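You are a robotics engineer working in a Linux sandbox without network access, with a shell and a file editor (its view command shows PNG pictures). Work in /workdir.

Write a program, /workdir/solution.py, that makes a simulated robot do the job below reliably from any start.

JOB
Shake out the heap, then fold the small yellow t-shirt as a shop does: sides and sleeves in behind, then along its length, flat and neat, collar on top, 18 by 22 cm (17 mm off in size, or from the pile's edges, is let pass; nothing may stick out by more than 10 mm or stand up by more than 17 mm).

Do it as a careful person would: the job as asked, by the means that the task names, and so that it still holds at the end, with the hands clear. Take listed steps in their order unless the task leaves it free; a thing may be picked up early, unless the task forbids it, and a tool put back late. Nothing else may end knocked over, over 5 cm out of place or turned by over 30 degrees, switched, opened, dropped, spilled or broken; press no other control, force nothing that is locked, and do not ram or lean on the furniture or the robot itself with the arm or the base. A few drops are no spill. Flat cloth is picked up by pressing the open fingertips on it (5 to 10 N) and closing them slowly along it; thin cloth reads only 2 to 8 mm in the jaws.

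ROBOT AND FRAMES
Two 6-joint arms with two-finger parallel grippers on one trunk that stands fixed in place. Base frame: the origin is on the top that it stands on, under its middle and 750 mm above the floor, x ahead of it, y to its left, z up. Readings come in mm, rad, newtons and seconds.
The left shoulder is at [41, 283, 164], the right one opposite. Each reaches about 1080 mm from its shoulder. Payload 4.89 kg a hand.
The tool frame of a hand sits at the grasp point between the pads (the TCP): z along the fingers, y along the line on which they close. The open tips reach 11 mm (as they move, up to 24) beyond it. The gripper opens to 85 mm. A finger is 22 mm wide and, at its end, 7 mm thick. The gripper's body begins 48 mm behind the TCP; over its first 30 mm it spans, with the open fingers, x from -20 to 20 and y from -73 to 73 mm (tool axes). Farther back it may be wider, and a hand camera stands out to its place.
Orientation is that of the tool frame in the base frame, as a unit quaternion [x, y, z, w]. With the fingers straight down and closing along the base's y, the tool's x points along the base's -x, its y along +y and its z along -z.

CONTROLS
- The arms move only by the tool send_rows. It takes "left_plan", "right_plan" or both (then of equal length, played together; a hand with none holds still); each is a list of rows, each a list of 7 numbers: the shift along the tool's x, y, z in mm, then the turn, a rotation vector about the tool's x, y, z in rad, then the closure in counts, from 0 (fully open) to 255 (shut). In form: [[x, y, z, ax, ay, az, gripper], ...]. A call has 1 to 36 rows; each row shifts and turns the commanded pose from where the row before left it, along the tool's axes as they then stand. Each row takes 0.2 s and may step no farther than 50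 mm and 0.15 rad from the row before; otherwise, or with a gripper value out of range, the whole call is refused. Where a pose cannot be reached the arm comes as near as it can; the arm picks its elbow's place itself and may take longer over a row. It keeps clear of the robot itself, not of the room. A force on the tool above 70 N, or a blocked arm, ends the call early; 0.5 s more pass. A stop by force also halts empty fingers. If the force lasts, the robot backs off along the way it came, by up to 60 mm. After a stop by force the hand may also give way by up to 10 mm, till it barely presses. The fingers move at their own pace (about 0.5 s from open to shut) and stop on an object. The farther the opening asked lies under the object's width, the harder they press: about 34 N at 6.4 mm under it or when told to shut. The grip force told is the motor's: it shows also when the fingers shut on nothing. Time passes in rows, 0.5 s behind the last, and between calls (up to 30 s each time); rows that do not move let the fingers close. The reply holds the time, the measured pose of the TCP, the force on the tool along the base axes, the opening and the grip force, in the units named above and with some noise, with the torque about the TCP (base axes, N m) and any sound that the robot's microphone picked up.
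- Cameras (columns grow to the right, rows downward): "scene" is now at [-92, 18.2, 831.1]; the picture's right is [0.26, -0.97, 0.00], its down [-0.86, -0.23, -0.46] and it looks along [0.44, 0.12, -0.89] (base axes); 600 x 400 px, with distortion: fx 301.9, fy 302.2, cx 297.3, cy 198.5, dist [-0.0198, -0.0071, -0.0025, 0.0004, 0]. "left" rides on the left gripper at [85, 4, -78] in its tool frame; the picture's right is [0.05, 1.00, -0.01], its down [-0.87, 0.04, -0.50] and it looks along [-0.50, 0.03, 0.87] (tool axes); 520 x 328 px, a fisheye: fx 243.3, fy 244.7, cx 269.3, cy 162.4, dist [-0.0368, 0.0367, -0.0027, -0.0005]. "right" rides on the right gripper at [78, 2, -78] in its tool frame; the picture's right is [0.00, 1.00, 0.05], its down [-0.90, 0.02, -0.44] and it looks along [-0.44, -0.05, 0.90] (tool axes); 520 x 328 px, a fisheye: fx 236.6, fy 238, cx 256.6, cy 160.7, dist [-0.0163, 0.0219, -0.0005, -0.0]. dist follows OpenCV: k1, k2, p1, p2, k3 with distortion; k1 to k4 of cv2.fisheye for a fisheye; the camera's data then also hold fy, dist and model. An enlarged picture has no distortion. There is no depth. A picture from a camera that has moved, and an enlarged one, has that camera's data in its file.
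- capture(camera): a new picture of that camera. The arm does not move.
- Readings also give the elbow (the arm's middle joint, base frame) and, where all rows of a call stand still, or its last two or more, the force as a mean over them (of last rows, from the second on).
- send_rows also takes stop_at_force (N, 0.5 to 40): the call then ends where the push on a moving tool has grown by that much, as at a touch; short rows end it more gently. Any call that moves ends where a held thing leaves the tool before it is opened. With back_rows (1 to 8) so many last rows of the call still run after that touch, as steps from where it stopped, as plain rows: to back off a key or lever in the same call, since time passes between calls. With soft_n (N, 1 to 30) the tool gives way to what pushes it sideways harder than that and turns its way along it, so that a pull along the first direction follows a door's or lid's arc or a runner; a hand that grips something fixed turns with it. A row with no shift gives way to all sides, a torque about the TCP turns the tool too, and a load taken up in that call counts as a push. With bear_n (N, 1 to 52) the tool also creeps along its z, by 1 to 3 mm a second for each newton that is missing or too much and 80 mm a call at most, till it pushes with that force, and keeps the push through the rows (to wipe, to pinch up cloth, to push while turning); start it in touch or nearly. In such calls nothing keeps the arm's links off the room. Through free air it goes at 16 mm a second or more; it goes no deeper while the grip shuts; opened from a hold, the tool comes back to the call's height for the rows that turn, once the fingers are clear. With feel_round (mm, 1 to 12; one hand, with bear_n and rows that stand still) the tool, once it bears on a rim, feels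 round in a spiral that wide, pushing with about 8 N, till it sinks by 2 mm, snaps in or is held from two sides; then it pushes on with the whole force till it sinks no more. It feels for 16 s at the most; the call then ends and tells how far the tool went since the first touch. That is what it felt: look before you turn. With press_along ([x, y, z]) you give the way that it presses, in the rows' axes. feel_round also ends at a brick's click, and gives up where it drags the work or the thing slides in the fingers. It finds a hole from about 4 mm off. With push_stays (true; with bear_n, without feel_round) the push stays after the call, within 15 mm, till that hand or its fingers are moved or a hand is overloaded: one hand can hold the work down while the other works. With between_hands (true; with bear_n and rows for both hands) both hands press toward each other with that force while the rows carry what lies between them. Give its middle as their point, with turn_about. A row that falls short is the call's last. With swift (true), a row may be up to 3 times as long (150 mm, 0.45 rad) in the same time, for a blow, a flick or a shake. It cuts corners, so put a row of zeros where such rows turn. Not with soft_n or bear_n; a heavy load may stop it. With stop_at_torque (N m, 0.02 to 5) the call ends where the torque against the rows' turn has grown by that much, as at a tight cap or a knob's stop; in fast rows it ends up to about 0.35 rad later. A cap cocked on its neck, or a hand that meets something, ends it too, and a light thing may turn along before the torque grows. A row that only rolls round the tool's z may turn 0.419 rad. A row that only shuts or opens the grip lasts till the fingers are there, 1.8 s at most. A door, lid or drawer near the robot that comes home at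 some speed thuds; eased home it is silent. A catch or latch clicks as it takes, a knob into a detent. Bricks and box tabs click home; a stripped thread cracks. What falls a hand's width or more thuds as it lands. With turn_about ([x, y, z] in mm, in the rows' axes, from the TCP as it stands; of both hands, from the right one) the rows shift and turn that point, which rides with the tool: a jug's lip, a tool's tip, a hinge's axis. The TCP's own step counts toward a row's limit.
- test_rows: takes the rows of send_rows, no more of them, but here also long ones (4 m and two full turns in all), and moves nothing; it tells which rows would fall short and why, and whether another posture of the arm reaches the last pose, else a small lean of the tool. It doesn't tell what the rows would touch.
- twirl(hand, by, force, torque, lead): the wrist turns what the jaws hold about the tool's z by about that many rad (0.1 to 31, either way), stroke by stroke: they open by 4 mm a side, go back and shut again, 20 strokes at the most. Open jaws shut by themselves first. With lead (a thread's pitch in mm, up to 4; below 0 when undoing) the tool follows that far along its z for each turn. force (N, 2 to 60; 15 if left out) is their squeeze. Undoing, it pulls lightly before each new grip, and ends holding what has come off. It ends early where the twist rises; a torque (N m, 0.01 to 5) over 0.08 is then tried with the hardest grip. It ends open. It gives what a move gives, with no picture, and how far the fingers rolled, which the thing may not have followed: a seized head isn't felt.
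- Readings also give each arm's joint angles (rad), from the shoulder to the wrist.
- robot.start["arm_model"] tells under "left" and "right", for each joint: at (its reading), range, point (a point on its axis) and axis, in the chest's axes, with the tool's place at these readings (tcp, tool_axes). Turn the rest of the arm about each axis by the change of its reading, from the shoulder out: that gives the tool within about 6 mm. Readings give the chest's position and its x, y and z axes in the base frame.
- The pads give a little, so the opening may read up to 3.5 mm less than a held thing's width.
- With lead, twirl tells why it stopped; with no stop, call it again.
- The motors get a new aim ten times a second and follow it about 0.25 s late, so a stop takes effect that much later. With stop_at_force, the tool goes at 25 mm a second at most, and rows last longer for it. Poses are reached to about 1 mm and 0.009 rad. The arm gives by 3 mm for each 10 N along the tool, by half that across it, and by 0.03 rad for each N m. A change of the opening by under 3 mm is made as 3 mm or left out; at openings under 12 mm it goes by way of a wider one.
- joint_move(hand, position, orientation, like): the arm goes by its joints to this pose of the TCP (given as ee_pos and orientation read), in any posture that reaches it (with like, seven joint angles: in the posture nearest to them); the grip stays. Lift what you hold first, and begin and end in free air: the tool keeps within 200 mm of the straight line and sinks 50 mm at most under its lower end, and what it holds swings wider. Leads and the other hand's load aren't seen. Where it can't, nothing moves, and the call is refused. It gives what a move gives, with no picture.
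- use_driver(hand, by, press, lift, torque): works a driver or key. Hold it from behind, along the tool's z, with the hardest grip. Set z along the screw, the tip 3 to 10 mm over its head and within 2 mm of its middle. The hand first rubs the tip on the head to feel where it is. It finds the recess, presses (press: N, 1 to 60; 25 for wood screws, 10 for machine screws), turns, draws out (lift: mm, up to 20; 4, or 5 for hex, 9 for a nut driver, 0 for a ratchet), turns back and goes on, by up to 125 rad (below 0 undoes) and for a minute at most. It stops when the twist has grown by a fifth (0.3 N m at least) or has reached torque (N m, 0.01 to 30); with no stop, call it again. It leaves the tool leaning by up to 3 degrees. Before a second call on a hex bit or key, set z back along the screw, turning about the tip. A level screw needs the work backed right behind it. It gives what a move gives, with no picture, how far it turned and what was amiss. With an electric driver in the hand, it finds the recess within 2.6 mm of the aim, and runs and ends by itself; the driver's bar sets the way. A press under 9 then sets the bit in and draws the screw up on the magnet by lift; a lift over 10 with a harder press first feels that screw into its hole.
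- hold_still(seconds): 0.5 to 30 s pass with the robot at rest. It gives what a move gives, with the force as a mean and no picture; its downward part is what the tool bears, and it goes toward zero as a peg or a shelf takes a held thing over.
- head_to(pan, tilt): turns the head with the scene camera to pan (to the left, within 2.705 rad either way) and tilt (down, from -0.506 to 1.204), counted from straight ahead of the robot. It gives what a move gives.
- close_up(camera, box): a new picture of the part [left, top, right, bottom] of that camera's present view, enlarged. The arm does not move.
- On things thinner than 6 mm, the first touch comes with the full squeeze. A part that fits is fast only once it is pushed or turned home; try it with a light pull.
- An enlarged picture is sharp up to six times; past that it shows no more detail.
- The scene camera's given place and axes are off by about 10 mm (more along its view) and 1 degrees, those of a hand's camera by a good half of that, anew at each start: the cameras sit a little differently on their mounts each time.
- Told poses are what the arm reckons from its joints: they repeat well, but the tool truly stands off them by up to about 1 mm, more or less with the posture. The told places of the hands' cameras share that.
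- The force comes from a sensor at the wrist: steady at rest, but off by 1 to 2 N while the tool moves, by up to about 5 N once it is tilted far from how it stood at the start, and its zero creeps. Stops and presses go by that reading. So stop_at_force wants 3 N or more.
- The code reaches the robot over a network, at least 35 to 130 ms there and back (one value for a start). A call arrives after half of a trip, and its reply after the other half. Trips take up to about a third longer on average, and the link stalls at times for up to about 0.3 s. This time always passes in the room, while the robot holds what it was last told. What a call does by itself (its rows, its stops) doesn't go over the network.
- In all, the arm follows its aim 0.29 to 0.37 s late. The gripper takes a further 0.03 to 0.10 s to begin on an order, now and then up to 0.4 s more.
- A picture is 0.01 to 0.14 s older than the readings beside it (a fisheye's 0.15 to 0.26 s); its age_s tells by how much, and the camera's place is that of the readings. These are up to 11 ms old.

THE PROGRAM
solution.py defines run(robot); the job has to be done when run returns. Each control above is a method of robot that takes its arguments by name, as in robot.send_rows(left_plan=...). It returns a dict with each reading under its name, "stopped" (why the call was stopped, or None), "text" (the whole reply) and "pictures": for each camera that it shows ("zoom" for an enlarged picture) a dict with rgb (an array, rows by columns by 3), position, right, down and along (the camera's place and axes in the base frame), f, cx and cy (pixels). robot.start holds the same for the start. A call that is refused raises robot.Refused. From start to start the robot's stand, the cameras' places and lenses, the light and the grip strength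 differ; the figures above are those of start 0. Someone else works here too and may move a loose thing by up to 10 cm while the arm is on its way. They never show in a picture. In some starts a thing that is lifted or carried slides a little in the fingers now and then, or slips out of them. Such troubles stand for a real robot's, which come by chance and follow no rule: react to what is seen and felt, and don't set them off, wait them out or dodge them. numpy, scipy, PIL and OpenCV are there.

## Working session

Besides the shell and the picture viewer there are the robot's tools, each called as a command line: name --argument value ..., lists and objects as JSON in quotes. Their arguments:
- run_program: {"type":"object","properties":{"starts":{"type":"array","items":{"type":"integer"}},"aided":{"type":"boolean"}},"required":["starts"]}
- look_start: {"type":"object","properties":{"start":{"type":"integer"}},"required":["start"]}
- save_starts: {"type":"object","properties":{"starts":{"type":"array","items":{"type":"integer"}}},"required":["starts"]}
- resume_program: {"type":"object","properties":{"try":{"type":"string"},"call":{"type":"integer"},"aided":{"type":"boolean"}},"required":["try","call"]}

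Start 0 reads:
clock: 0.0
left_ee_pos: [514.9, 221.8, 312.8]
left_orientation: [0.0, 1.0, -0.001, -0.001]
left_ft_force: [0.4, 0.0, 0.3]
left_moment: [0.0, 0.04, 0.0]
left_width: 85.1
left_gripper_force: 0.1
left_joint angles: [0.136, -0.03, 0.0, 1.688, 1.656, 1.569, 0.136]
left_elbow: [46.2, 414.8, 589.3]
right_ee_pos: [600.7, -171.4, 290.6]
right_orientation: [0.0, 1.0, 0.0, 0.0]
right_ft_force: [0.1, 0.0, -0.2]
right_moment: [0.0, 0.01, 0.0]
right_width: 85.1
right_gripper_force: 0.1
right_joint angles: [0.204, 0.216, 0.0, 1.475, 1.689, 1.571, 0.204]
right_elbow: [148.1, -395.0, 579.1]
chest position: [-0.1, 0.0, 164.0]
chest axes: [[1.0, -0.0002, 0.0], [0.0002, 1.0, 0.0], [0.0, 0.0, 1.0]]
head pan, tilt: [0.262, 1.094]
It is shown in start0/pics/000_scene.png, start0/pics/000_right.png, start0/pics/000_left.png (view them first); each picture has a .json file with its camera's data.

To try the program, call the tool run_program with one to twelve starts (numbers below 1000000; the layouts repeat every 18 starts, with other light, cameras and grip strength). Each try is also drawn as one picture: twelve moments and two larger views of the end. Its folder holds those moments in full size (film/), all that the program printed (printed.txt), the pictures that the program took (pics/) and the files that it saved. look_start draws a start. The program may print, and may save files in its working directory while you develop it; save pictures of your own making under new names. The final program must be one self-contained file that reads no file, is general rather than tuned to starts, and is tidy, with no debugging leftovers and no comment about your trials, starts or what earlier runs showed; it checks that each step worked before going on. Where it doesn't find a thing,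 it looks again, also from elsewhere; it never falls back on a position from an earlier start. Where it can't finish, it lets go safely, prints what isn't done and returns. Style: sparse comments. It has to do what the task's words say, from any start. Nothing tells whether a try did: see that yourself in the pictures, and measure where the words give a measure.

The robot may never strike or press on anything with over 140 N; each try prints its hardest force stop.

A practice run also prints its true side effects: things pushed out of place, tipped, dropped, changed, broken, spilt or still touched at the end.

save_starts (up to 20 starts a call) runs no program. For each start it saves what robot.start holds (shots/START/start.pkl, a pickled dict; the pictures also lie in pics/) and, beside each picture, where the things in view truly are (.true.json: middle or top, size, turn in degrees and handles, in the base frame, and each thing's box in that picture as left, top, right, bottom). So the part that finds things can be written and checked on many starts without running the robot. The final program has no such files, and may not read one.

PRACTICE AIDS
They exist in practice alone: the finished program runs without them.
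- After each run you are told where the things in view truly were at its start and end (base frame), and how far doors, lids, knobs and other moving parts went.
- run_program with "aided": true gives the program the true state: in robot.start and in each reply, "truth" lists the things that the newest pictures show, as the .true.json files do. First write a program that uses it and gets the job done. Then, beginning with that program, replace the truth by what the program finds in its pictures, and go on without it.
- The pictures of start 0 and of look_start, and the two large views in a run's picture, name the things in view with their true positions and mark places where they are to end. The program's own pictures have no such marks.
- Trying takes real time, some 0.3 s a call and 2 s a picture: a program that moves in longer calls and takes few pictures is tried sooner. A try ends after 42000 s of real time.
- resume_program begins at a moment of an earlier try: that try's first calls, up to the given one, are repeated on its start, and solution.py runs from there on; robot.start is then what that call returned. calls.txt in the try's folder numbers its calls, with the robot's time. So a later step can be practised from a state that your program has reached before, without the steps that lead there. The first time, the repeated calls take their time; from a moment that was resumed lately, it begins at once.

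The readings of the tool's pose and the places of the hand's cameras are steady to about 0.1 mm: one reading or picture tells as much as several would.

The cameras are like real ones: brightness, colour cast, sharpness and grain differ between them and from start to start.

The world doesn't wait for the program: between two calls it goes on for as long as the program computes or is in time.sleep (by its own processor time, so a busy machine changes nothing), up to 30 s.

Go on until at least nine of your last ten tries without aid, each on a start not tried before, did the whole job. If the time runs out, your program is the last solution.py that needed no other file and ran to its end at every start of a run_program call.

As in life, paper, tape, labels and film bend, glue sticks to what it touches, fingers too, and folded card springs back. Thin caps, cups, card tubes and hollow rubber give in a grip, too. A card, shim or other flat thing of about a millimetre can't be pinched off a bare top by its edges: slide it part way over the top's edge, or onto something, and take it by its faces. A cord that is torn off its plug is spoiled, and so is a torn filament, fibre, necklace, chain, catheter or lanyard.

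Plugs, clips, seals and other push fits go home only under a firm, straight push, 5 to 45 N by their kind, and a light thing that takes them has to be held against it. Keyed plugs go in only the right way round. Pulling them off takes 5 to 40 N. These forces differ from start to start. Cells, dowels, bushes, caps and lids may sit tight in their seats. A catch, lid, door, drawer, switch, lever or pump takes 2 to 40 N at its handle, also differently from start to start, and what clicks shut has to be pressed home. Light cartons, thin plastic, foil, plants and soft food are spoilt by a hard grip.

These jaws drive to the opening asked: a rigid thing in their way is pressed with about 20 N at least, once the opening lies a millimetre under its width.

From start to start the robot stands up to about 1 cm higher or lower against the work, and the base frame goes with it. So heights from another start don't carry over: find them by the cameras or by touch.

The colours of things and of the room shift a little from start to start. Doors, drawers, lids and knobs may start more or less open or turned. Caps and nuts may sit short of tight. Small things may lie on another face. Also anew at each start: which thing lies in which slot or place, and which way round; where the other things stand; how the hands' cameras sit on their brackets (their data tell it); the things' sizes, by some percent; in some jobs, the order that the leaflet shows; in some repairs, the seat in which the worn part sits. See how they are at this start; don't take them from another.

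```bash
cd /workdir && ls -laR . | head -50 && cat start0/pics/*.json; nproc; python3 -c "import cv2, scipy, numpy; print(cv2.__version__, scipy.__version__, numpy.__version__)"; pip list 2>/dev/null
```

```text
.:
total 16
drwxr-xr-x  4 agent agent 4096 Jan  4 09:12 .
drwxr-xr-x 22 root  root  4096 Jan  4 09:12 ..
drwxr-xr-x  2 agent agent 4096 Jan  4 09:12 pics
drwxr-xr-x  3 agent agent 4096 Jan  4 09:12 start0

./pics:
total 8
drwxr-xr-x 2 agent agent 4096 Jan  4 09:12 .
drwxr-xr-x 4 agent agent 4096 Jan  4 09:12 ..

./start0:
total 12
drwxr-xr-x 3 agent agent 4096 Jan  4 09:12 .
drwxr-xr-x 4 agent agent 4096 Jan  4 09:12 ..
drwxr-xr-x 2 agent agent 4096 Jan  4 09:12 pics

./start0/pics:
total 796
drwxr-xr-x 2 agent agent   4096 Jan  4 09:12 .
drwxr-xr-x 3 agent agent   4096 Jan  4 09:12 ..
-rw-r--r-- 1 agent agent    272 Jan  1  1970 000_left.json
-rw-r--r-- 1 agent agent 248803 Jan  1  1970 000_left.png
-rw-r--r-- 1 agent agent    272 Jan  1  1970 000_right.json
-rw-r--r-- 1 agent agent 189588 Jan  1  1970 000_right.png
-rw-r--r-- 1 agent agent    274 Jan  1  1970 000_scene.json
-rw-r--r-- 1 agent agent 348668 Jan  1  1970 000_scene.png
{"position": [430.3, 226.1, 390.6], "right": [-0.0512, 0.9986, 0.0088], "down": [0.8677, 0.0401, 0.4954], "along": [0.4944, 0.033, -0.8686], "f": 243.3, "cx": 269.3, "cy": 162.4, "fy": 244.7, "dist": [-0.0368, 0.0367, -0.0027, -0.0005], "model": "fisheye", "age_s": 0.217}{"position": [523.3, -169.7, 368.3], "right": [0.0018, 0.9987, -0.0517], "down": [0.8995, 0.0209, 0.4363], "along": [0.4369, -0.0473, -0.8983], "f": 236.6, "cx": 256.6, "cy": 160.7, "fy": 238.0, "dist": [-0.0163, 0.0219, -0.0005, -0.0], "model": "fisheye", "age_s": 0.201}{"position": [-92.0, 18.2, 831.1], "right": [0.2582, -0.9661, 0.0], "down": [-0.8586, -0.2295, -0.4584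], "along": [0.4429, 0.1184, -0.8887], "f": 301.9, "cx": 297.3, "cy": 198.5, "fy": 302.2, "dist": [-0.0198, -0.0071, -0.0025, 0.0004, 0], "model": "radial", "age_s": 0.042}2
4.12.0 1.16.1 2.3.5
```

View /workdir/start0/pics/000_scene.png

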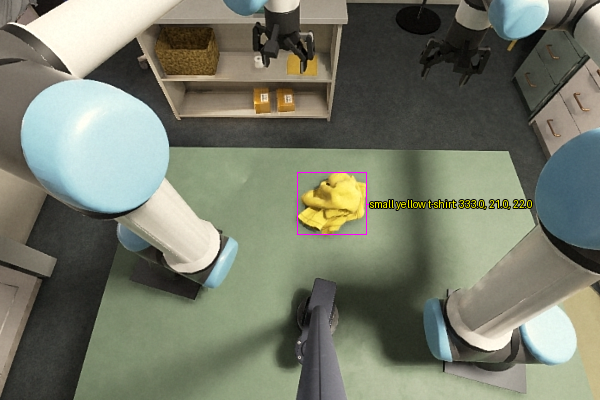

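View /workdir/start0/pics/000_right.png

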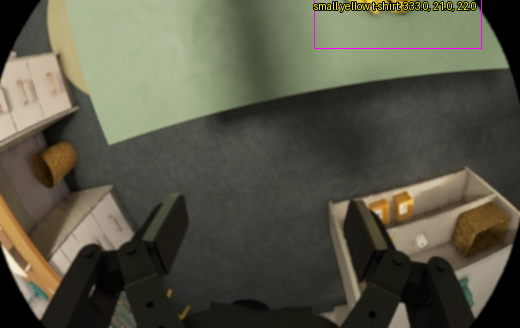

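View /workdir/start0/pics/000_left.png

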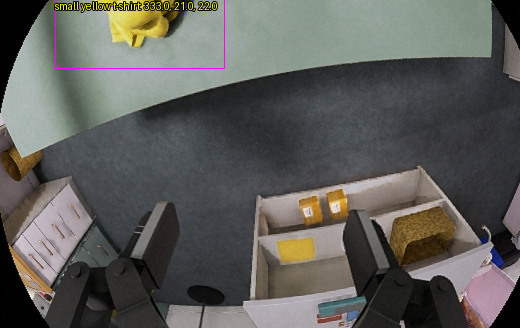

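save_starts --starts '[0,1,2,3,4,5,6,7,8,9,10,11,12,13,14,15,16,17]'

```text
shots/0: start.pkl, pics/000_scene.true.json, pics/000_right.true.json, pics/000_left.true.json
shots/1: start.pkl, pics/000_scene.true.json, pics/000_right.true.json, pics/000_left.true.json
shots/2: start.pkl, pics/000_scene.true.json, pics/000_right.true.json, pics/000_left.true.json
shots/3: start.pkl, pics/000_scene.true.json, pics/000_right.true.json, pics/000_left.true.json
shots/4: start.pkl, pics/000_scene.true.json, pics/000_right.true.json, pics/000_left.true.json
shots/5: start.pkl, pics/000_scene.true.json, pics/000_right.true.json, pics/000_left.true.json
shots/6: start.pkl, pics/000_scene.true.json, pics/000_right.true.json, pics/000_left.true.json
shots/7: start.pkl, pics/000_scene.true.json, pics/000_right.true.json, pics/000_left.true.json
shots/8: start.pkl, pics/000_scene.true.json, pics/000_right.true.json, pics/000_left.true.json
shots/9: start.pkl, pics/000_scene.true.json, pics/000_right.true.json, pics/000_left.true.json
shots/10: start.pkl, pics/000_scene.true.json, pics/000_right.true.json, pics/000_left.true.json
shots/11: start.pkl, pics/000_scene.true.json, pics/000_right.true.json, pics/000_left.true.json
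shots/12: start.pkl, pics/000_scene.true.json, pics/000_right.true.json, pics/000_left.true.json
shots/13: start.pkl, pics/000_scene.true.json, pics/000_right.true.json, pics/000_left.true.json
shots/14: start.pkl, pics/000_scene.true.json, pics/000_right.true.json, pics/000_left.true.json
shots/15: start.pkl, pics/000_scene.true.json, pics/000_right.true.json, pics/000_left.true.json
shots/16: start.pkl, pics/000_scene.true.json, pics/000_right.true.json, pics/000_left.true.json
shots/17: start.pkl, pics/000_scene.true.json, pics/000_right.true.json, pics/000_left.true.json
```

look_start --start 1

```text
clock: 0.0
left_ee_pos: [529.4, 185.6, 346.2]
left_orientation: [0.0, 1.0, 0.0, 0.0]
left_ft_force: [-0.1, 0.1, 0.1]
left_moment: [-0.02, -0.02, -0.01]
left_width: 85.1
left_gripper_force: 0.1
left_joint angles: [0.204, 0.037, 0.0, 1.536, 1.573, 1.571, 0.206]
left_elbow: [74.1, 409.8, 589.1]
right_ee_pos: [616.8, -213.8, 247.2]
right_orientation: [0.001, 1.0, 0.0, 0.0]
right_ft_force: [-0.1, 0.1, 0.1]
right_moment: [-0.01, -0.01, 0.0]
right_width: 85.1
right_gripper_force: 0.0
right_joint angles: [0.127, 0.229, 0.0, 1.571, 1.799, 1.571, 0.129]
right_elbow: [155.0, -400.9, 577.9]
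chest position: [-0.1, 0.1, 164.1]
chest axes: [[1.0, 0.0002, 0.0], [-0.0002, 1.0, 0.0], [0.0, 0.0, 1.0]]
head pan, tilt: [-0.068, 1.148]
pictures: runs/002_start1/pics/000_scene.png, runs/002_start1/pics/000_right.png, runs/002_start1/pics/000_left.png
```

View /workdir/m1.png

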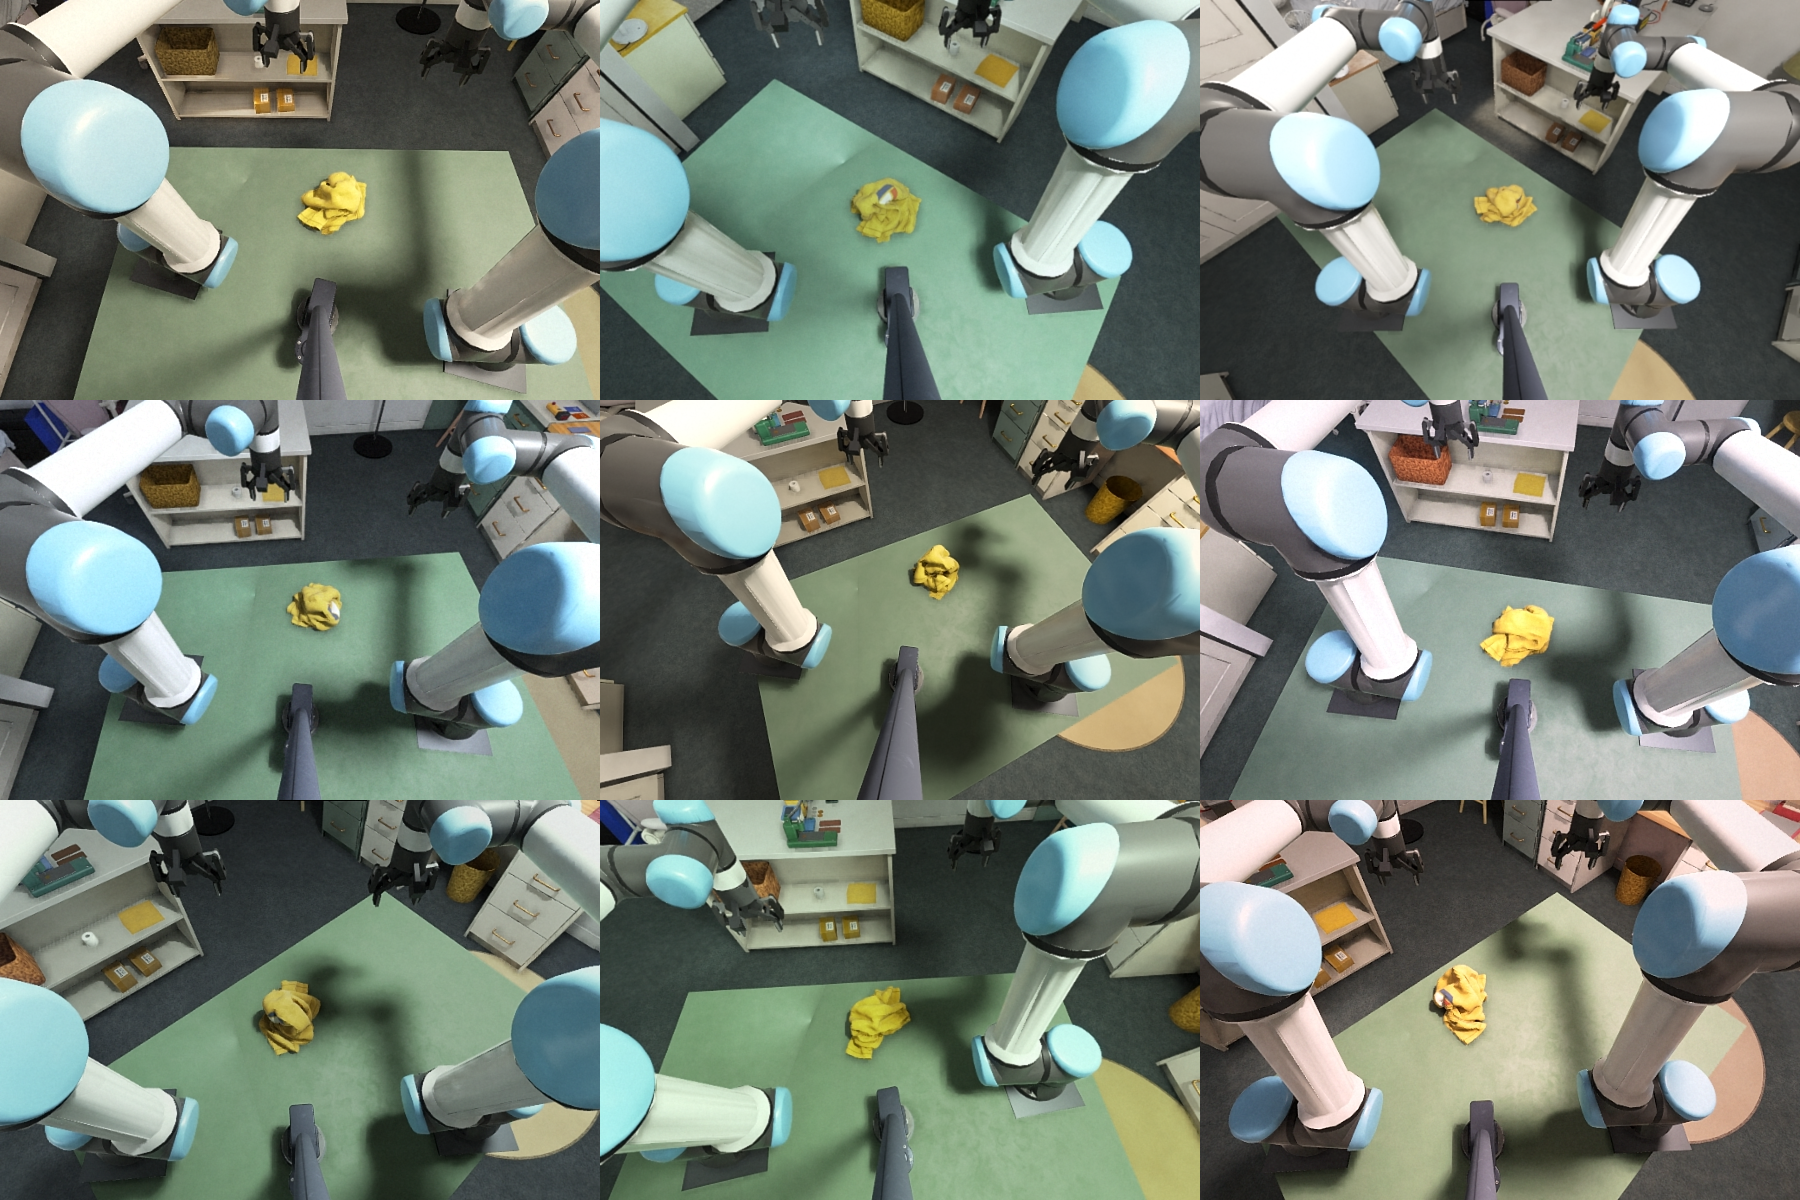

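View /workdir/m2.png

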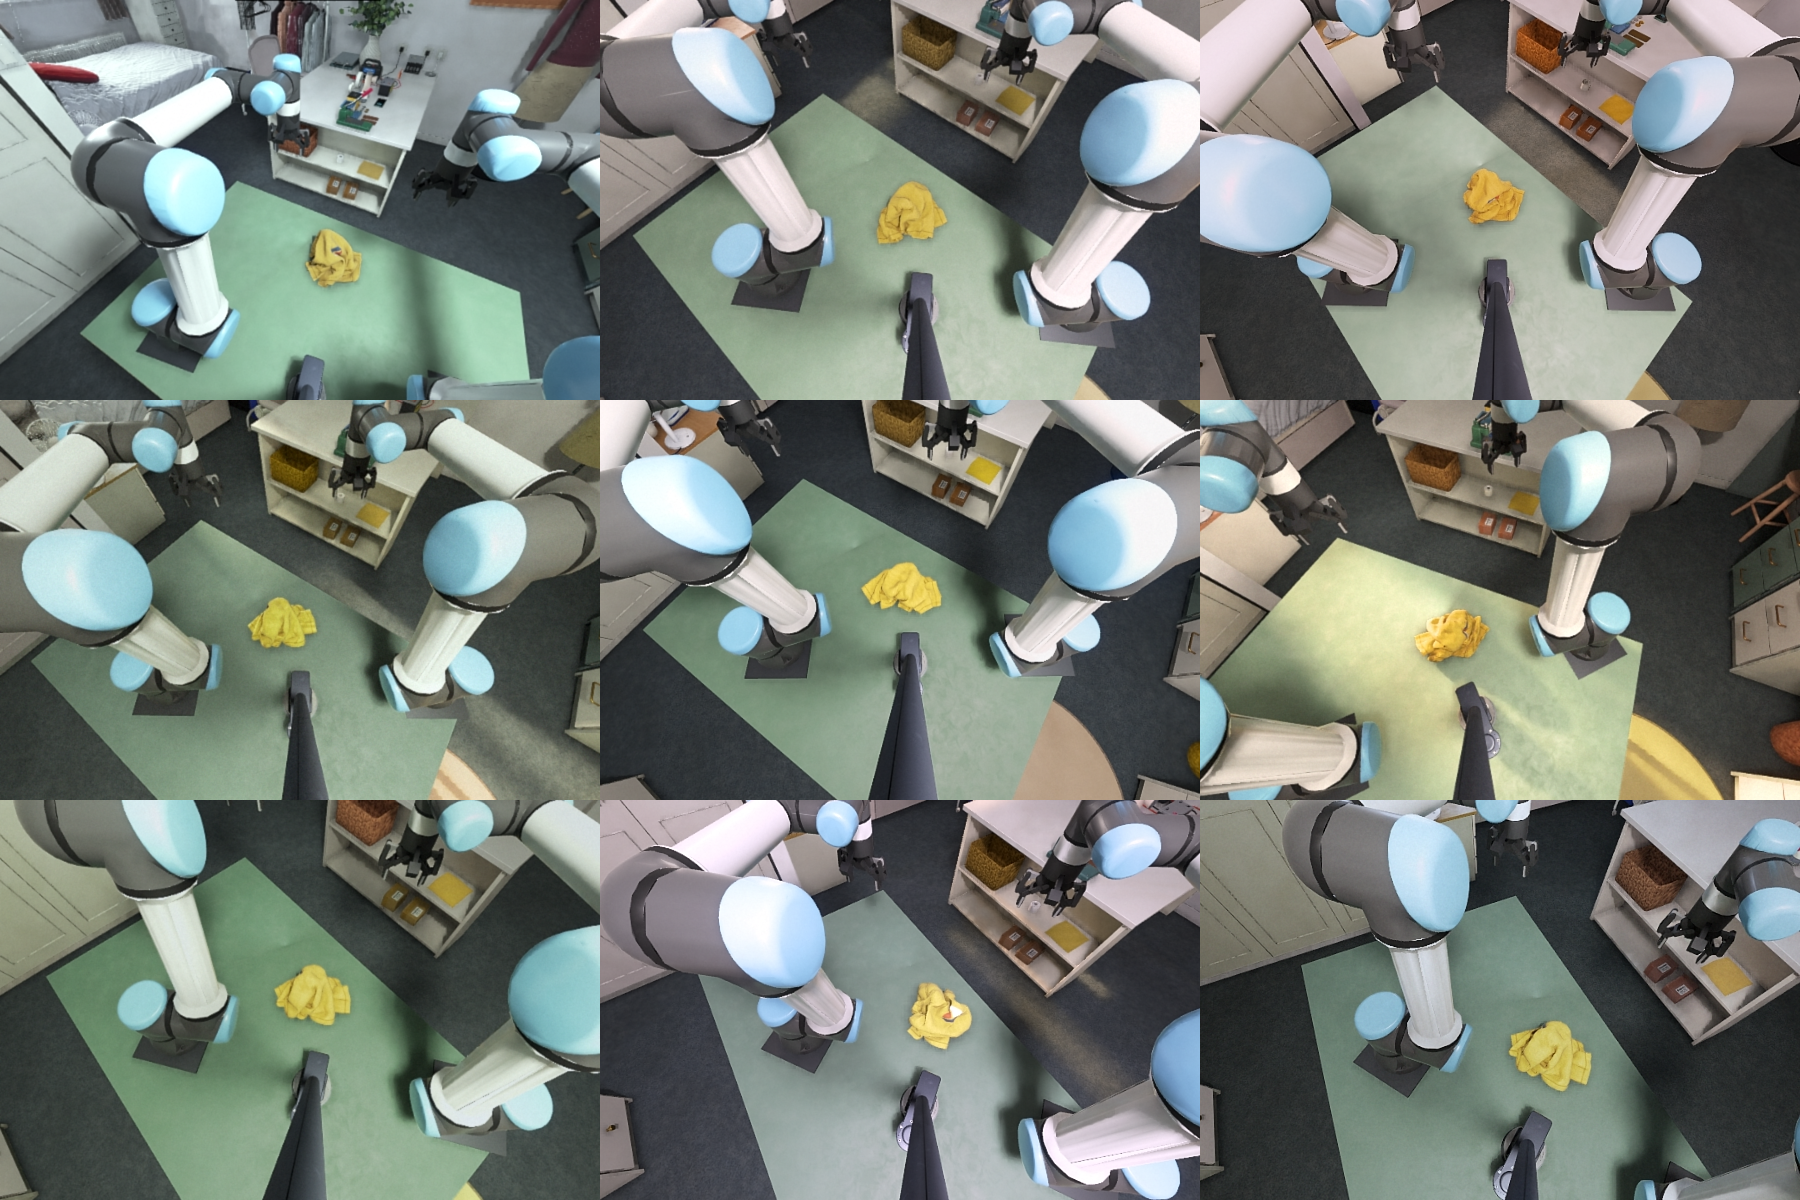

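```bash
mkdir -p /workdir/dev && cd /workdir && cat > dev/cam.py <<'E'
import numpy as np, cv2, pickle, json
def project(pic, P):
    P=np.asarray(P,float); d=P-np.asarray(pic['position'])
    x=d@np.asarray(pic['right']); y=d@np.asarray(pic['down']); z=d@np.asarray(pic['along'])
    z=np.maximum(z,1e-6); a,b=x/z,y/z
    k=pic.get('dist'); m=pic.get('model')
    if k is not None and m=='fisheye':
        r=np.hypot(a,b)+1e-12; t=np.arctan(r); td=t*(1+k[0]*t**2+k[1]*t**4+k[2]*t**6+k[3]*t**8)
        a,b=a*td/r,b*td/r
    elif k is not None:
        r2=np.minimum(a*a+b*b,4); g=1+k[0]*r2+k[1]*r2*r2+k[4]*r2**3
        a,b=a*g+2*k[2]*a*b+k[3]*(r2+2*a*a), b*g+k[2]*(r2+2*b*b)+2*k[3]*a*b
    return np.stack([pic['f']*a+pic['cx'],pic.get('fy',pic['f'])*b+pic['cy']],-1)
def top(pic,z=0,x0=-300,x1=900,y0=-800,y1=800,s=3):
    X,Y=np.meshgrid(np.arange(x1,x0,-s),np.arange(y1,y0,-s),indexing='ij')
    uv=project(pic,np.stack([X,Y,np.full_like(X,z,dtype=float)],-1)).astype(np.float32)
    return cv2.remap(pic['rgb'],uv[...,0],uv[...,1],cv2.INTER_LINEAR)
def load(p):
    d=json.load(open(p.replace('.png','.json'))); d['rgb']=cv2.imread(p)[...,::-1].copy(); return d
E
python3 -c "
import sys; sys.path.insert(0,'dev')
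from cam import *
ims=[]
for i in range(18):
    d=pickle.load(open(f'shots/{i}/start.pkl','rb'))
    p=d['pictures']['scene']; print(i,p['position'],p['f'],d['head pan, tilt'],d['left_ee_pos'],d['right_ee_pos'],d['chest position'],d['arm_model']['left']['point'][0])
    t=top(p,s=3.5)[...,::-1].copy()
    for x in range(-200,900,100):
        for y in range(-700,800,100): cv2.circle(t,(int((800-y)/3.5),int((900-x)/3.5)),2 if x==0 or y==0 else 1,(0,0,255),-1)
    cv2.putText(t,str(i),(5,20),0,.7,(255,255,255),2)
    ims.append(t)
ims+= [ims[0]*0]*2
cv2.imwrite('m1.png',np.vstack([np.hstack(ims[i:i+4]) for i in range(0,20,4)]))
"
```

```text
0 [-92.   18.2 831.1] 301.9 [0.262, 1.094] [514.9, 221.8, 312.8] [600.7, -171.4, 290.6] [-0.1, 0.0, 164.0] [60.0, 420.0, 0.0]
1 [-94.3  -4.6 827.4] 316.7 [-0.068, 1.148] [529.4, 185.6, 346.2] [616.8, -213.8, 247.2] [-0.1, 0.1, 164.1] [60.0, 420.0, 0.0]
2 [-86.9  -1.4 833.5] 248.8 [-0.019, 1.061] [612.0, 221.5, 306.7] [670.2, -301.1, 237.9] [-0.0, -0.1, 163.8] [60.0, 420.0, 0.0]
3 [-87.5   5.5 833.2] 267.9 [0.075, 1.065] [545.5, 131.8, 315.3] [555.5, -330.7, 276.5] [-0.2, -0.0, 164.1] [60.0, 420.0, 0.0]
4 [-93.    7.9 828.6] 254.2 [0.119, 1.129] [590.0, 202.5, 277.7] [537.1, -348.3, 306.7] [0.1, 0.2, 164.0] [60.0, 420.0, 0.0]
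5 [-90.3   5.5 830.7] 291.4 [0.079, 1.101] [640.0, 239.5, 300.5] [529.9, -184.4, 253.2] [0.1, 0.0, 164.0] [60.0, 420.0, 0.0]
6 [-87.1  -3.8 833.4] 320.1 [-0.052, 1.061] [520.8, 208.1, 326.9] [499.8, -254.9, 291.9] [0.1, -0.0, 164.0] [60.0, 420.0, 0.0]
7 [-88.  -12.2 833.4] 282.4 [-0.168, 1.063] [499.8, 254.8, 265.2] [651.2, -354.7, 262.7] [-0.0, 0.2, 163.9] [60.0, 420.0, 0.0]
8 [-84.8  -3.1 835.6] 297.5 [-0.042, 1.033] [652.0, 216.1, 258.9] [660.0, -280.5, 298.7] [0.0, -0.1, 163.9] [60.0, 420.0, 0.0]
9 [-75.4  23.4 850. ] 241.9 [0.269, 0.855] [627.7, 247.2, 319.5] [511.1, -230.8, 330.0] [-0.1, 0.0, 164.0] [60.0, 420.0, 0.0]
10 [-88.7   7.9 832.3] 282.4 [0.108, 1.079] [634.1, 452.0, 257.1] [638.4, -188.8, 246.6] [-0.2, -0.0, 164.2] [60.0, 420.0, 0.0]
11 [-89.7   2.2 831. ] 267.3 [0.03, 1.096] [517.0, 217.7, 332.4] [662.4, -251.2, 269.3] [-0.2, -0.2, 164.1] [60.0, 420.0, 0.0]
12 [-86.9   1.4 833.6] 250.0 [0.019, 1.059] [557.0, 312.2, 289.2] [619.7, -158.1, 268.1] [-0.1, -0.0, 164.0] [60.0, 420.0, 0.0]
13 [-9.60e+01 -6.00e-01  8.26e+02] 253.7 [-0.009, 1.169] [570.5, 432.8, 298.5] [550.0, -110.5, 299.4] [0.1, 0.0, 164.0] [60.0, 420.0, 0.0]
14 [-95.8 -30.8 831.8] 259.7 [-0.449, 1.084] [533.0, 175.1, 311.8] [626.8, -380.5, 281.4] [0.2, -0.1, 164.1] [60.0, 420.0, 0.0]
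15 [-95.7  14.9 827.5] 290.5 [0.229, 1.147] [684.8, 367.9, 279.9] [550.0, -111.2, 246.4] [0.1, 0.0, 164.1] [60.0, 420.0, 0.0]
16 [-93.2  27.8 832.8] 263.3 [0.394, 1.07] [497.3, 393.9, 262.5] [551.4, -105.2, 300.3] [-0.0, 0.0, 164.0] [60.0, 420.0, 0.0]
17 [-98.3  35.9 832. ] 310.7 [0.529, 1.082] [606.5, 387.7, 254.0] [549.8, -110.9, 254.3] [0.0, 0.0, 164.2] [60.0, 420.0, 0.0]
```

View /workdir/m1.png

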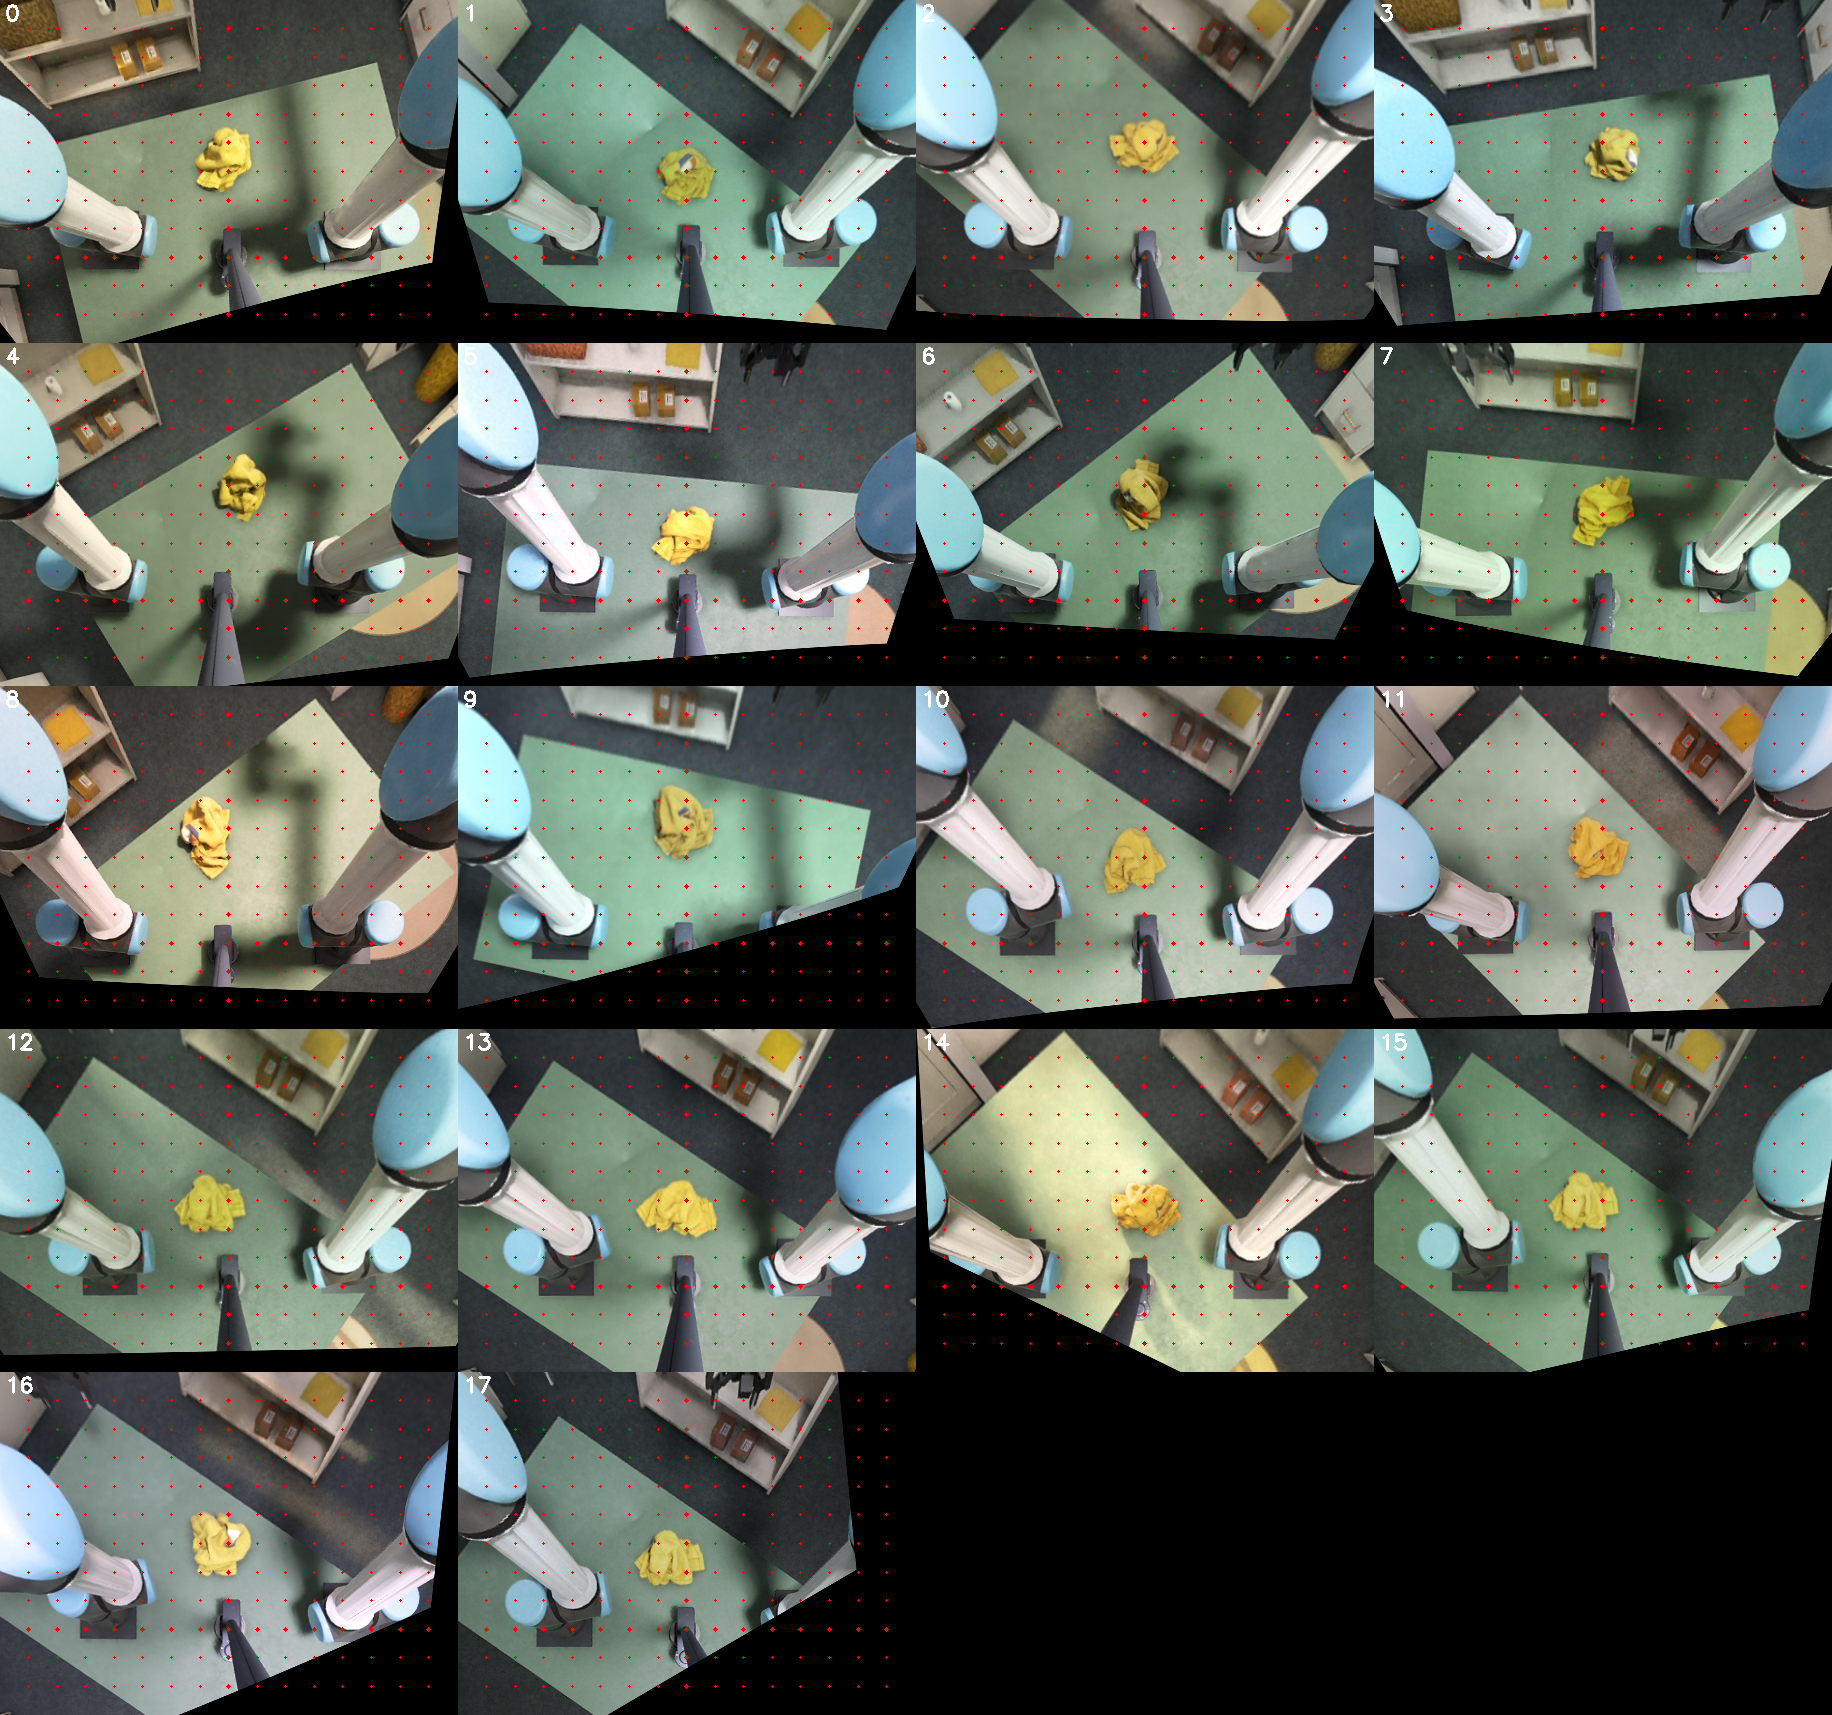

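```bash
cd /workdir && cat > dev/base.py <<'E'
import time, pickle
import numpy as np, cv2
from scipy.spatial.transform import Rotation as Rot, Slerp

HANDS = ("left", "right")

def down(yaw=0.0):
    return Rot.from_euler("z", yaw) * Rot.from_quat([0, 1, 0, 0])

def frame(z, x):
    z = np.array(z, float); z /= np.linalg.norm(z)
    x = np.array(x, float); x -= z * (x @ z); x /= np.linalg.norm(x)
    return Rot.from_matrix(np.stack([x, np.cross(z, x), z], 1))

class Bot:
    def __init__(s, robot):
        s.r = robot; s.last = robot.start; s.n = 0
        s.grip = {h: (0 if robot.start[h + "_width"] > 80 else 255 if robot.start[h + "_width"] < 15 else int(255 - 3 * robot.start[h + "_width"])) for h in HANDS}
    def pos(s, h): return np.array(s.last[h + "_ee_pos"], float)
    def rot(s, h): return Rot.from_quat(s.last[h + "_orientation"])
    def force(s, h): return np.array(s.last[h + "_ft_force"], float)
    def note(s, r):
        if "left_ee_pos" in r: s.last = r
        return r
    def show(s, tag=""):
        r = s.last
        print(tag, "t", r["clock"], "stop", r["stopped"], *[(h[0], r[h + "_ee_pos"], r[h + "_ft_force"], r[h + "_width"], r[h+"_gripper_force"]) for h in HANDS])
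    def move(s, goals, step=40, turn=0.14, n=None, **kw):
        """goals: hand -> (pos, rot, grip)"""
        N = 1; G = {}
        for h, g in goals.items():
            p = s.pos(h) if g[0] is None else np.array(g[0], float)
            R = s.rot(h) if len(g) < 2 or g[1] is None else g[1]
            c = s.grip[h] if len(g) < 3 or g[2] is None else g[2]
            G[h] = (p, R, c)
            N = max(N, np.ceil(np.linalg.norm(p - s.pos(h)) / step), np.ceil((s.rot(h).inv() * R).magnitude() / turn))
        N = int(max(N, n or 1))
        plans = {}
        for h, (p, R, c) in G.items():
            p0, R0 = s.pos(h), s.rot(h); w = (R0.inv() * R).as_rotvec() / N
            plans[h + "_plan"] = [[*map(float, (R0 * Rot.from_rotvec(w * i)).inv().apply((p - p0) / N)), *map(float, w), float(s.grip[h] + (c - s.grip[h]) * (i + 1) / N)] for i in range(N)]
            s.grip[h] = c
        for i in range(0, N, 36):
            r = s.note(s.r.send_rows(**{k: v[i:i + 36] for k, v in plans.items()}, **kw))
            if r["stopped"]: break
        return r
E
cat > dev/e1.py <<'E'
def run(robot):
    b = Bot(robot)
    T = robot.start["truth"]; print(T)
    t = T["things"][0] if isinstance(T, dict) else T[0]
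    c = np.array(t["centre"])
    t0=time.time()
    r = robot.close_up(camera="scene", box=[270,160,390,240]); print(r["text"], {k:{a:(v.shape if a=="rgb" else v) for a,v in p.items()} for k,p in r["pictures"].items()}, time.time()-t0)
    r = b.move({"left": ([c[0], c[1], 250], down(0))}); print(r["text"], list(r["pictures"]), time.time()-t0)
    robot.capture(camera="left")
    r = b.move({"left": ([c[0], c[1], 80], down(0), 60)}); b.show()
    r = b.move({"left": ([c[0], c[1], -10], down(0))}, step=5, stop_at_force=5); print(r["text"]); b.show(time.time()-t0)
    r = b.move({"left": (b.pos("left")+[0,0,10], None, 255)}, n=8); b.show(time.time()-t0)
    r = b.move({"left": ([350, 0, 520], down(0))}); b.show(time.time()-t0)
    r = robot.head_to(pan=0, tilt=0.85); print(r["text"], list(r["pictures"]))
    r = robot.capture(camera="scene"); print(r.get("truth"), time.time()-t0)
    r = robot.hold_still(seconds=2); print(r["text"], time.time()-t0)
    r = robot.close_up(camera="scene", box=[150,100,450,330]); print({k:{a:(v.shape if a=="rgb" else v) for a,v in p.items()} for k,p in r["pictures"].items()}, time.time()-t0)
E
cat dev/base.py dev/e1.py > solution.py
```

```text
(no output)
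```

run_program --starts '[0]' --aided true

```text
start 0: the program ran to its end; ended at 18 s after 11 calls; force stops 0; side effects: kid tee is still touched; picture: runs/003_start0/film.png
truly, at the start (base frame, mm): small yellow t-shirt middle [333.0, 21.0, 22.0], its own corners (two of the hem, then the upper outer ends) [[409.0, 45.0, -8.0], [341.0, 18.0, -9.0], [262.0, 104.0, -9.0], [405.0, -40.0, -9.0]], the middle of its top edge [247.0, 22.0, -5.0], 21% lying open
truly, at the end (base frame, mm): small yellow t-shirt middle [352.0, 5.0, 468.0], its own corners (two of the hem, then the upper outer ends) [[410.0, 47.0, 400.0], [358.0, 4.0, 482.0], [270.0, 57.0, 425.0], [419.0, -17.0, 326.0]], the middle of its top edge [251.0, 1.0, 449.0], 15% lying open
.4, 290.6], [-0.3, -0.1, -0.1], 85.1, 0.1)
98.41651391983032 t 10.5 stop None ('l', [334.7, 21.3, 33.8], [0.0, 0.0, 1.4], 14.7, 34.3) ('r', [600.7, -171.4, 290.6], [0.2, 0.1, -0.1], 85.1, 0.1)
153.2421395778656 t 13.8 stop None ('l', [348.7, 2.0, 519.6], [-0.1, 0.0, -1.2], 14.7, 33.8) ('r', [600.7, -171.4, 290.5], [-0.1, -0.3, 0.2], 85.1, 0.1)
clock: 15.0
left_ee_pos: [348.6, 2.0, 519.5]
left_orientation: [-0.001, 1.0, -0.002, 0.001]
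left_ft_force: [-0.1, 0.5, -0.9]
left_moment: [-0.08, -0.02, 0.01]
left_width: 14.7
left_gripper_force: 33.9
left_joint angles: [0.698, 0.089, 0.0, 1.023, 1.115, 1.569, 0.7]
left_elbow: [83.9, 391.1, 586.9]
right_ee_pos: [600.7, -171.4, 290.6]
right_orientation: [0.0, 1.0, 0.0, 0.0]
right_ft_force: [0.0, -0.2, 0.4]
right_moment: [0.02, 0.0, 0.01]
right_width: 85.1
right_gripper_force: 0.0
right_joint angles: [0.204, 0.215, 0.0, 1.475, 1.689, 1.571, 0.204]
right_elbow: [148.1, -395.0, 579.1]
chest position: [-0.1, 0.0, 164.0]
chest axes: [[1.0, 0.0, 0.0], [0.0, 1.0, 0.0], [0.0, 0.0, 1.0]]
head pan, tilt: [0.0, 0.852] []
[{'name': 'small yellow t-shirt', 'centre': [352.0, 5.0, 468.0], 'corners': [[265.0, 73.0, 436.0], [245.0, -10.0, 445.0], [476.0, 0.0, 394.0], [461.0, 35.0, 450.0]], 'top_z': 542.0, 'own_corners': [[410.0, 47.0, 400.0], [358.0, 4.0, 482.0], [270.0, 57.0, 425.0], [419.0, -17.0, 326.0]], 'lies_open': 0.15, 'neck': [251.0, 1.0, 449.0]}] 172.53069829940796
clock: 17.7
left_ee_pos: [348.6, 2.0, 519.5]
left_orientation: [-0.001, 1.0, -0.002, 0.001]
left_ft_force: [0.3, -0.1, -0.8]
left_mean force: [0.06, 0.29, -0.99]
left_moment: [-0.01, 0.05, 0.01]
left_width: 14.7
left_gripper_force: 34.3
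left_joint angles: [0.698, 0.089, 0.0, 1.023, 1.115, 1.569, 0.7]
left_elbow: [83.9, 391.1, 586.9]
right_ee_pos: [600.7, -171.4, 290.6]
right_orientation: [0.0, 1.0, 0.0, 0.0]
right_ft_force: [0.2, -0.1, 0.2]
right_mean force: [-0.03, -0.07, 0.01]
right_moment: [0.01, 0.03, 0.0]
right_width: 85.1
right_gripper_force: 0.1
right_joint angles: [0.204, 0.215, 0.0, 1.475, 1.689, 1.571, 0.204]
right_elbow: [148.1, -395.0, 579.1]
chest position: [-0.1, 0.0, 164.0]
chest axes: [[1.0, 0.0, 0.0], [0.0, 1.0, 0.0], [0.0, 0.0, 1.0]]
head pan, tilt: [0.0, 0.852] 206.11110711097717
{'zoom': {'position': array([-71.9,  -0. , 850.4]), 'right': array([ 0., -1.,  0.]), 'down': array([-0.7522,  0.    , -0.659 ]), 'along': array([ 0.659 ,  0.    , -0.7522]), 'f': 514.4, 'cx': 295.4, 'cy': 168.2, 'age_s': 0.016, 'rgb': (396, 600, 3)}} 207.92707657814026
```

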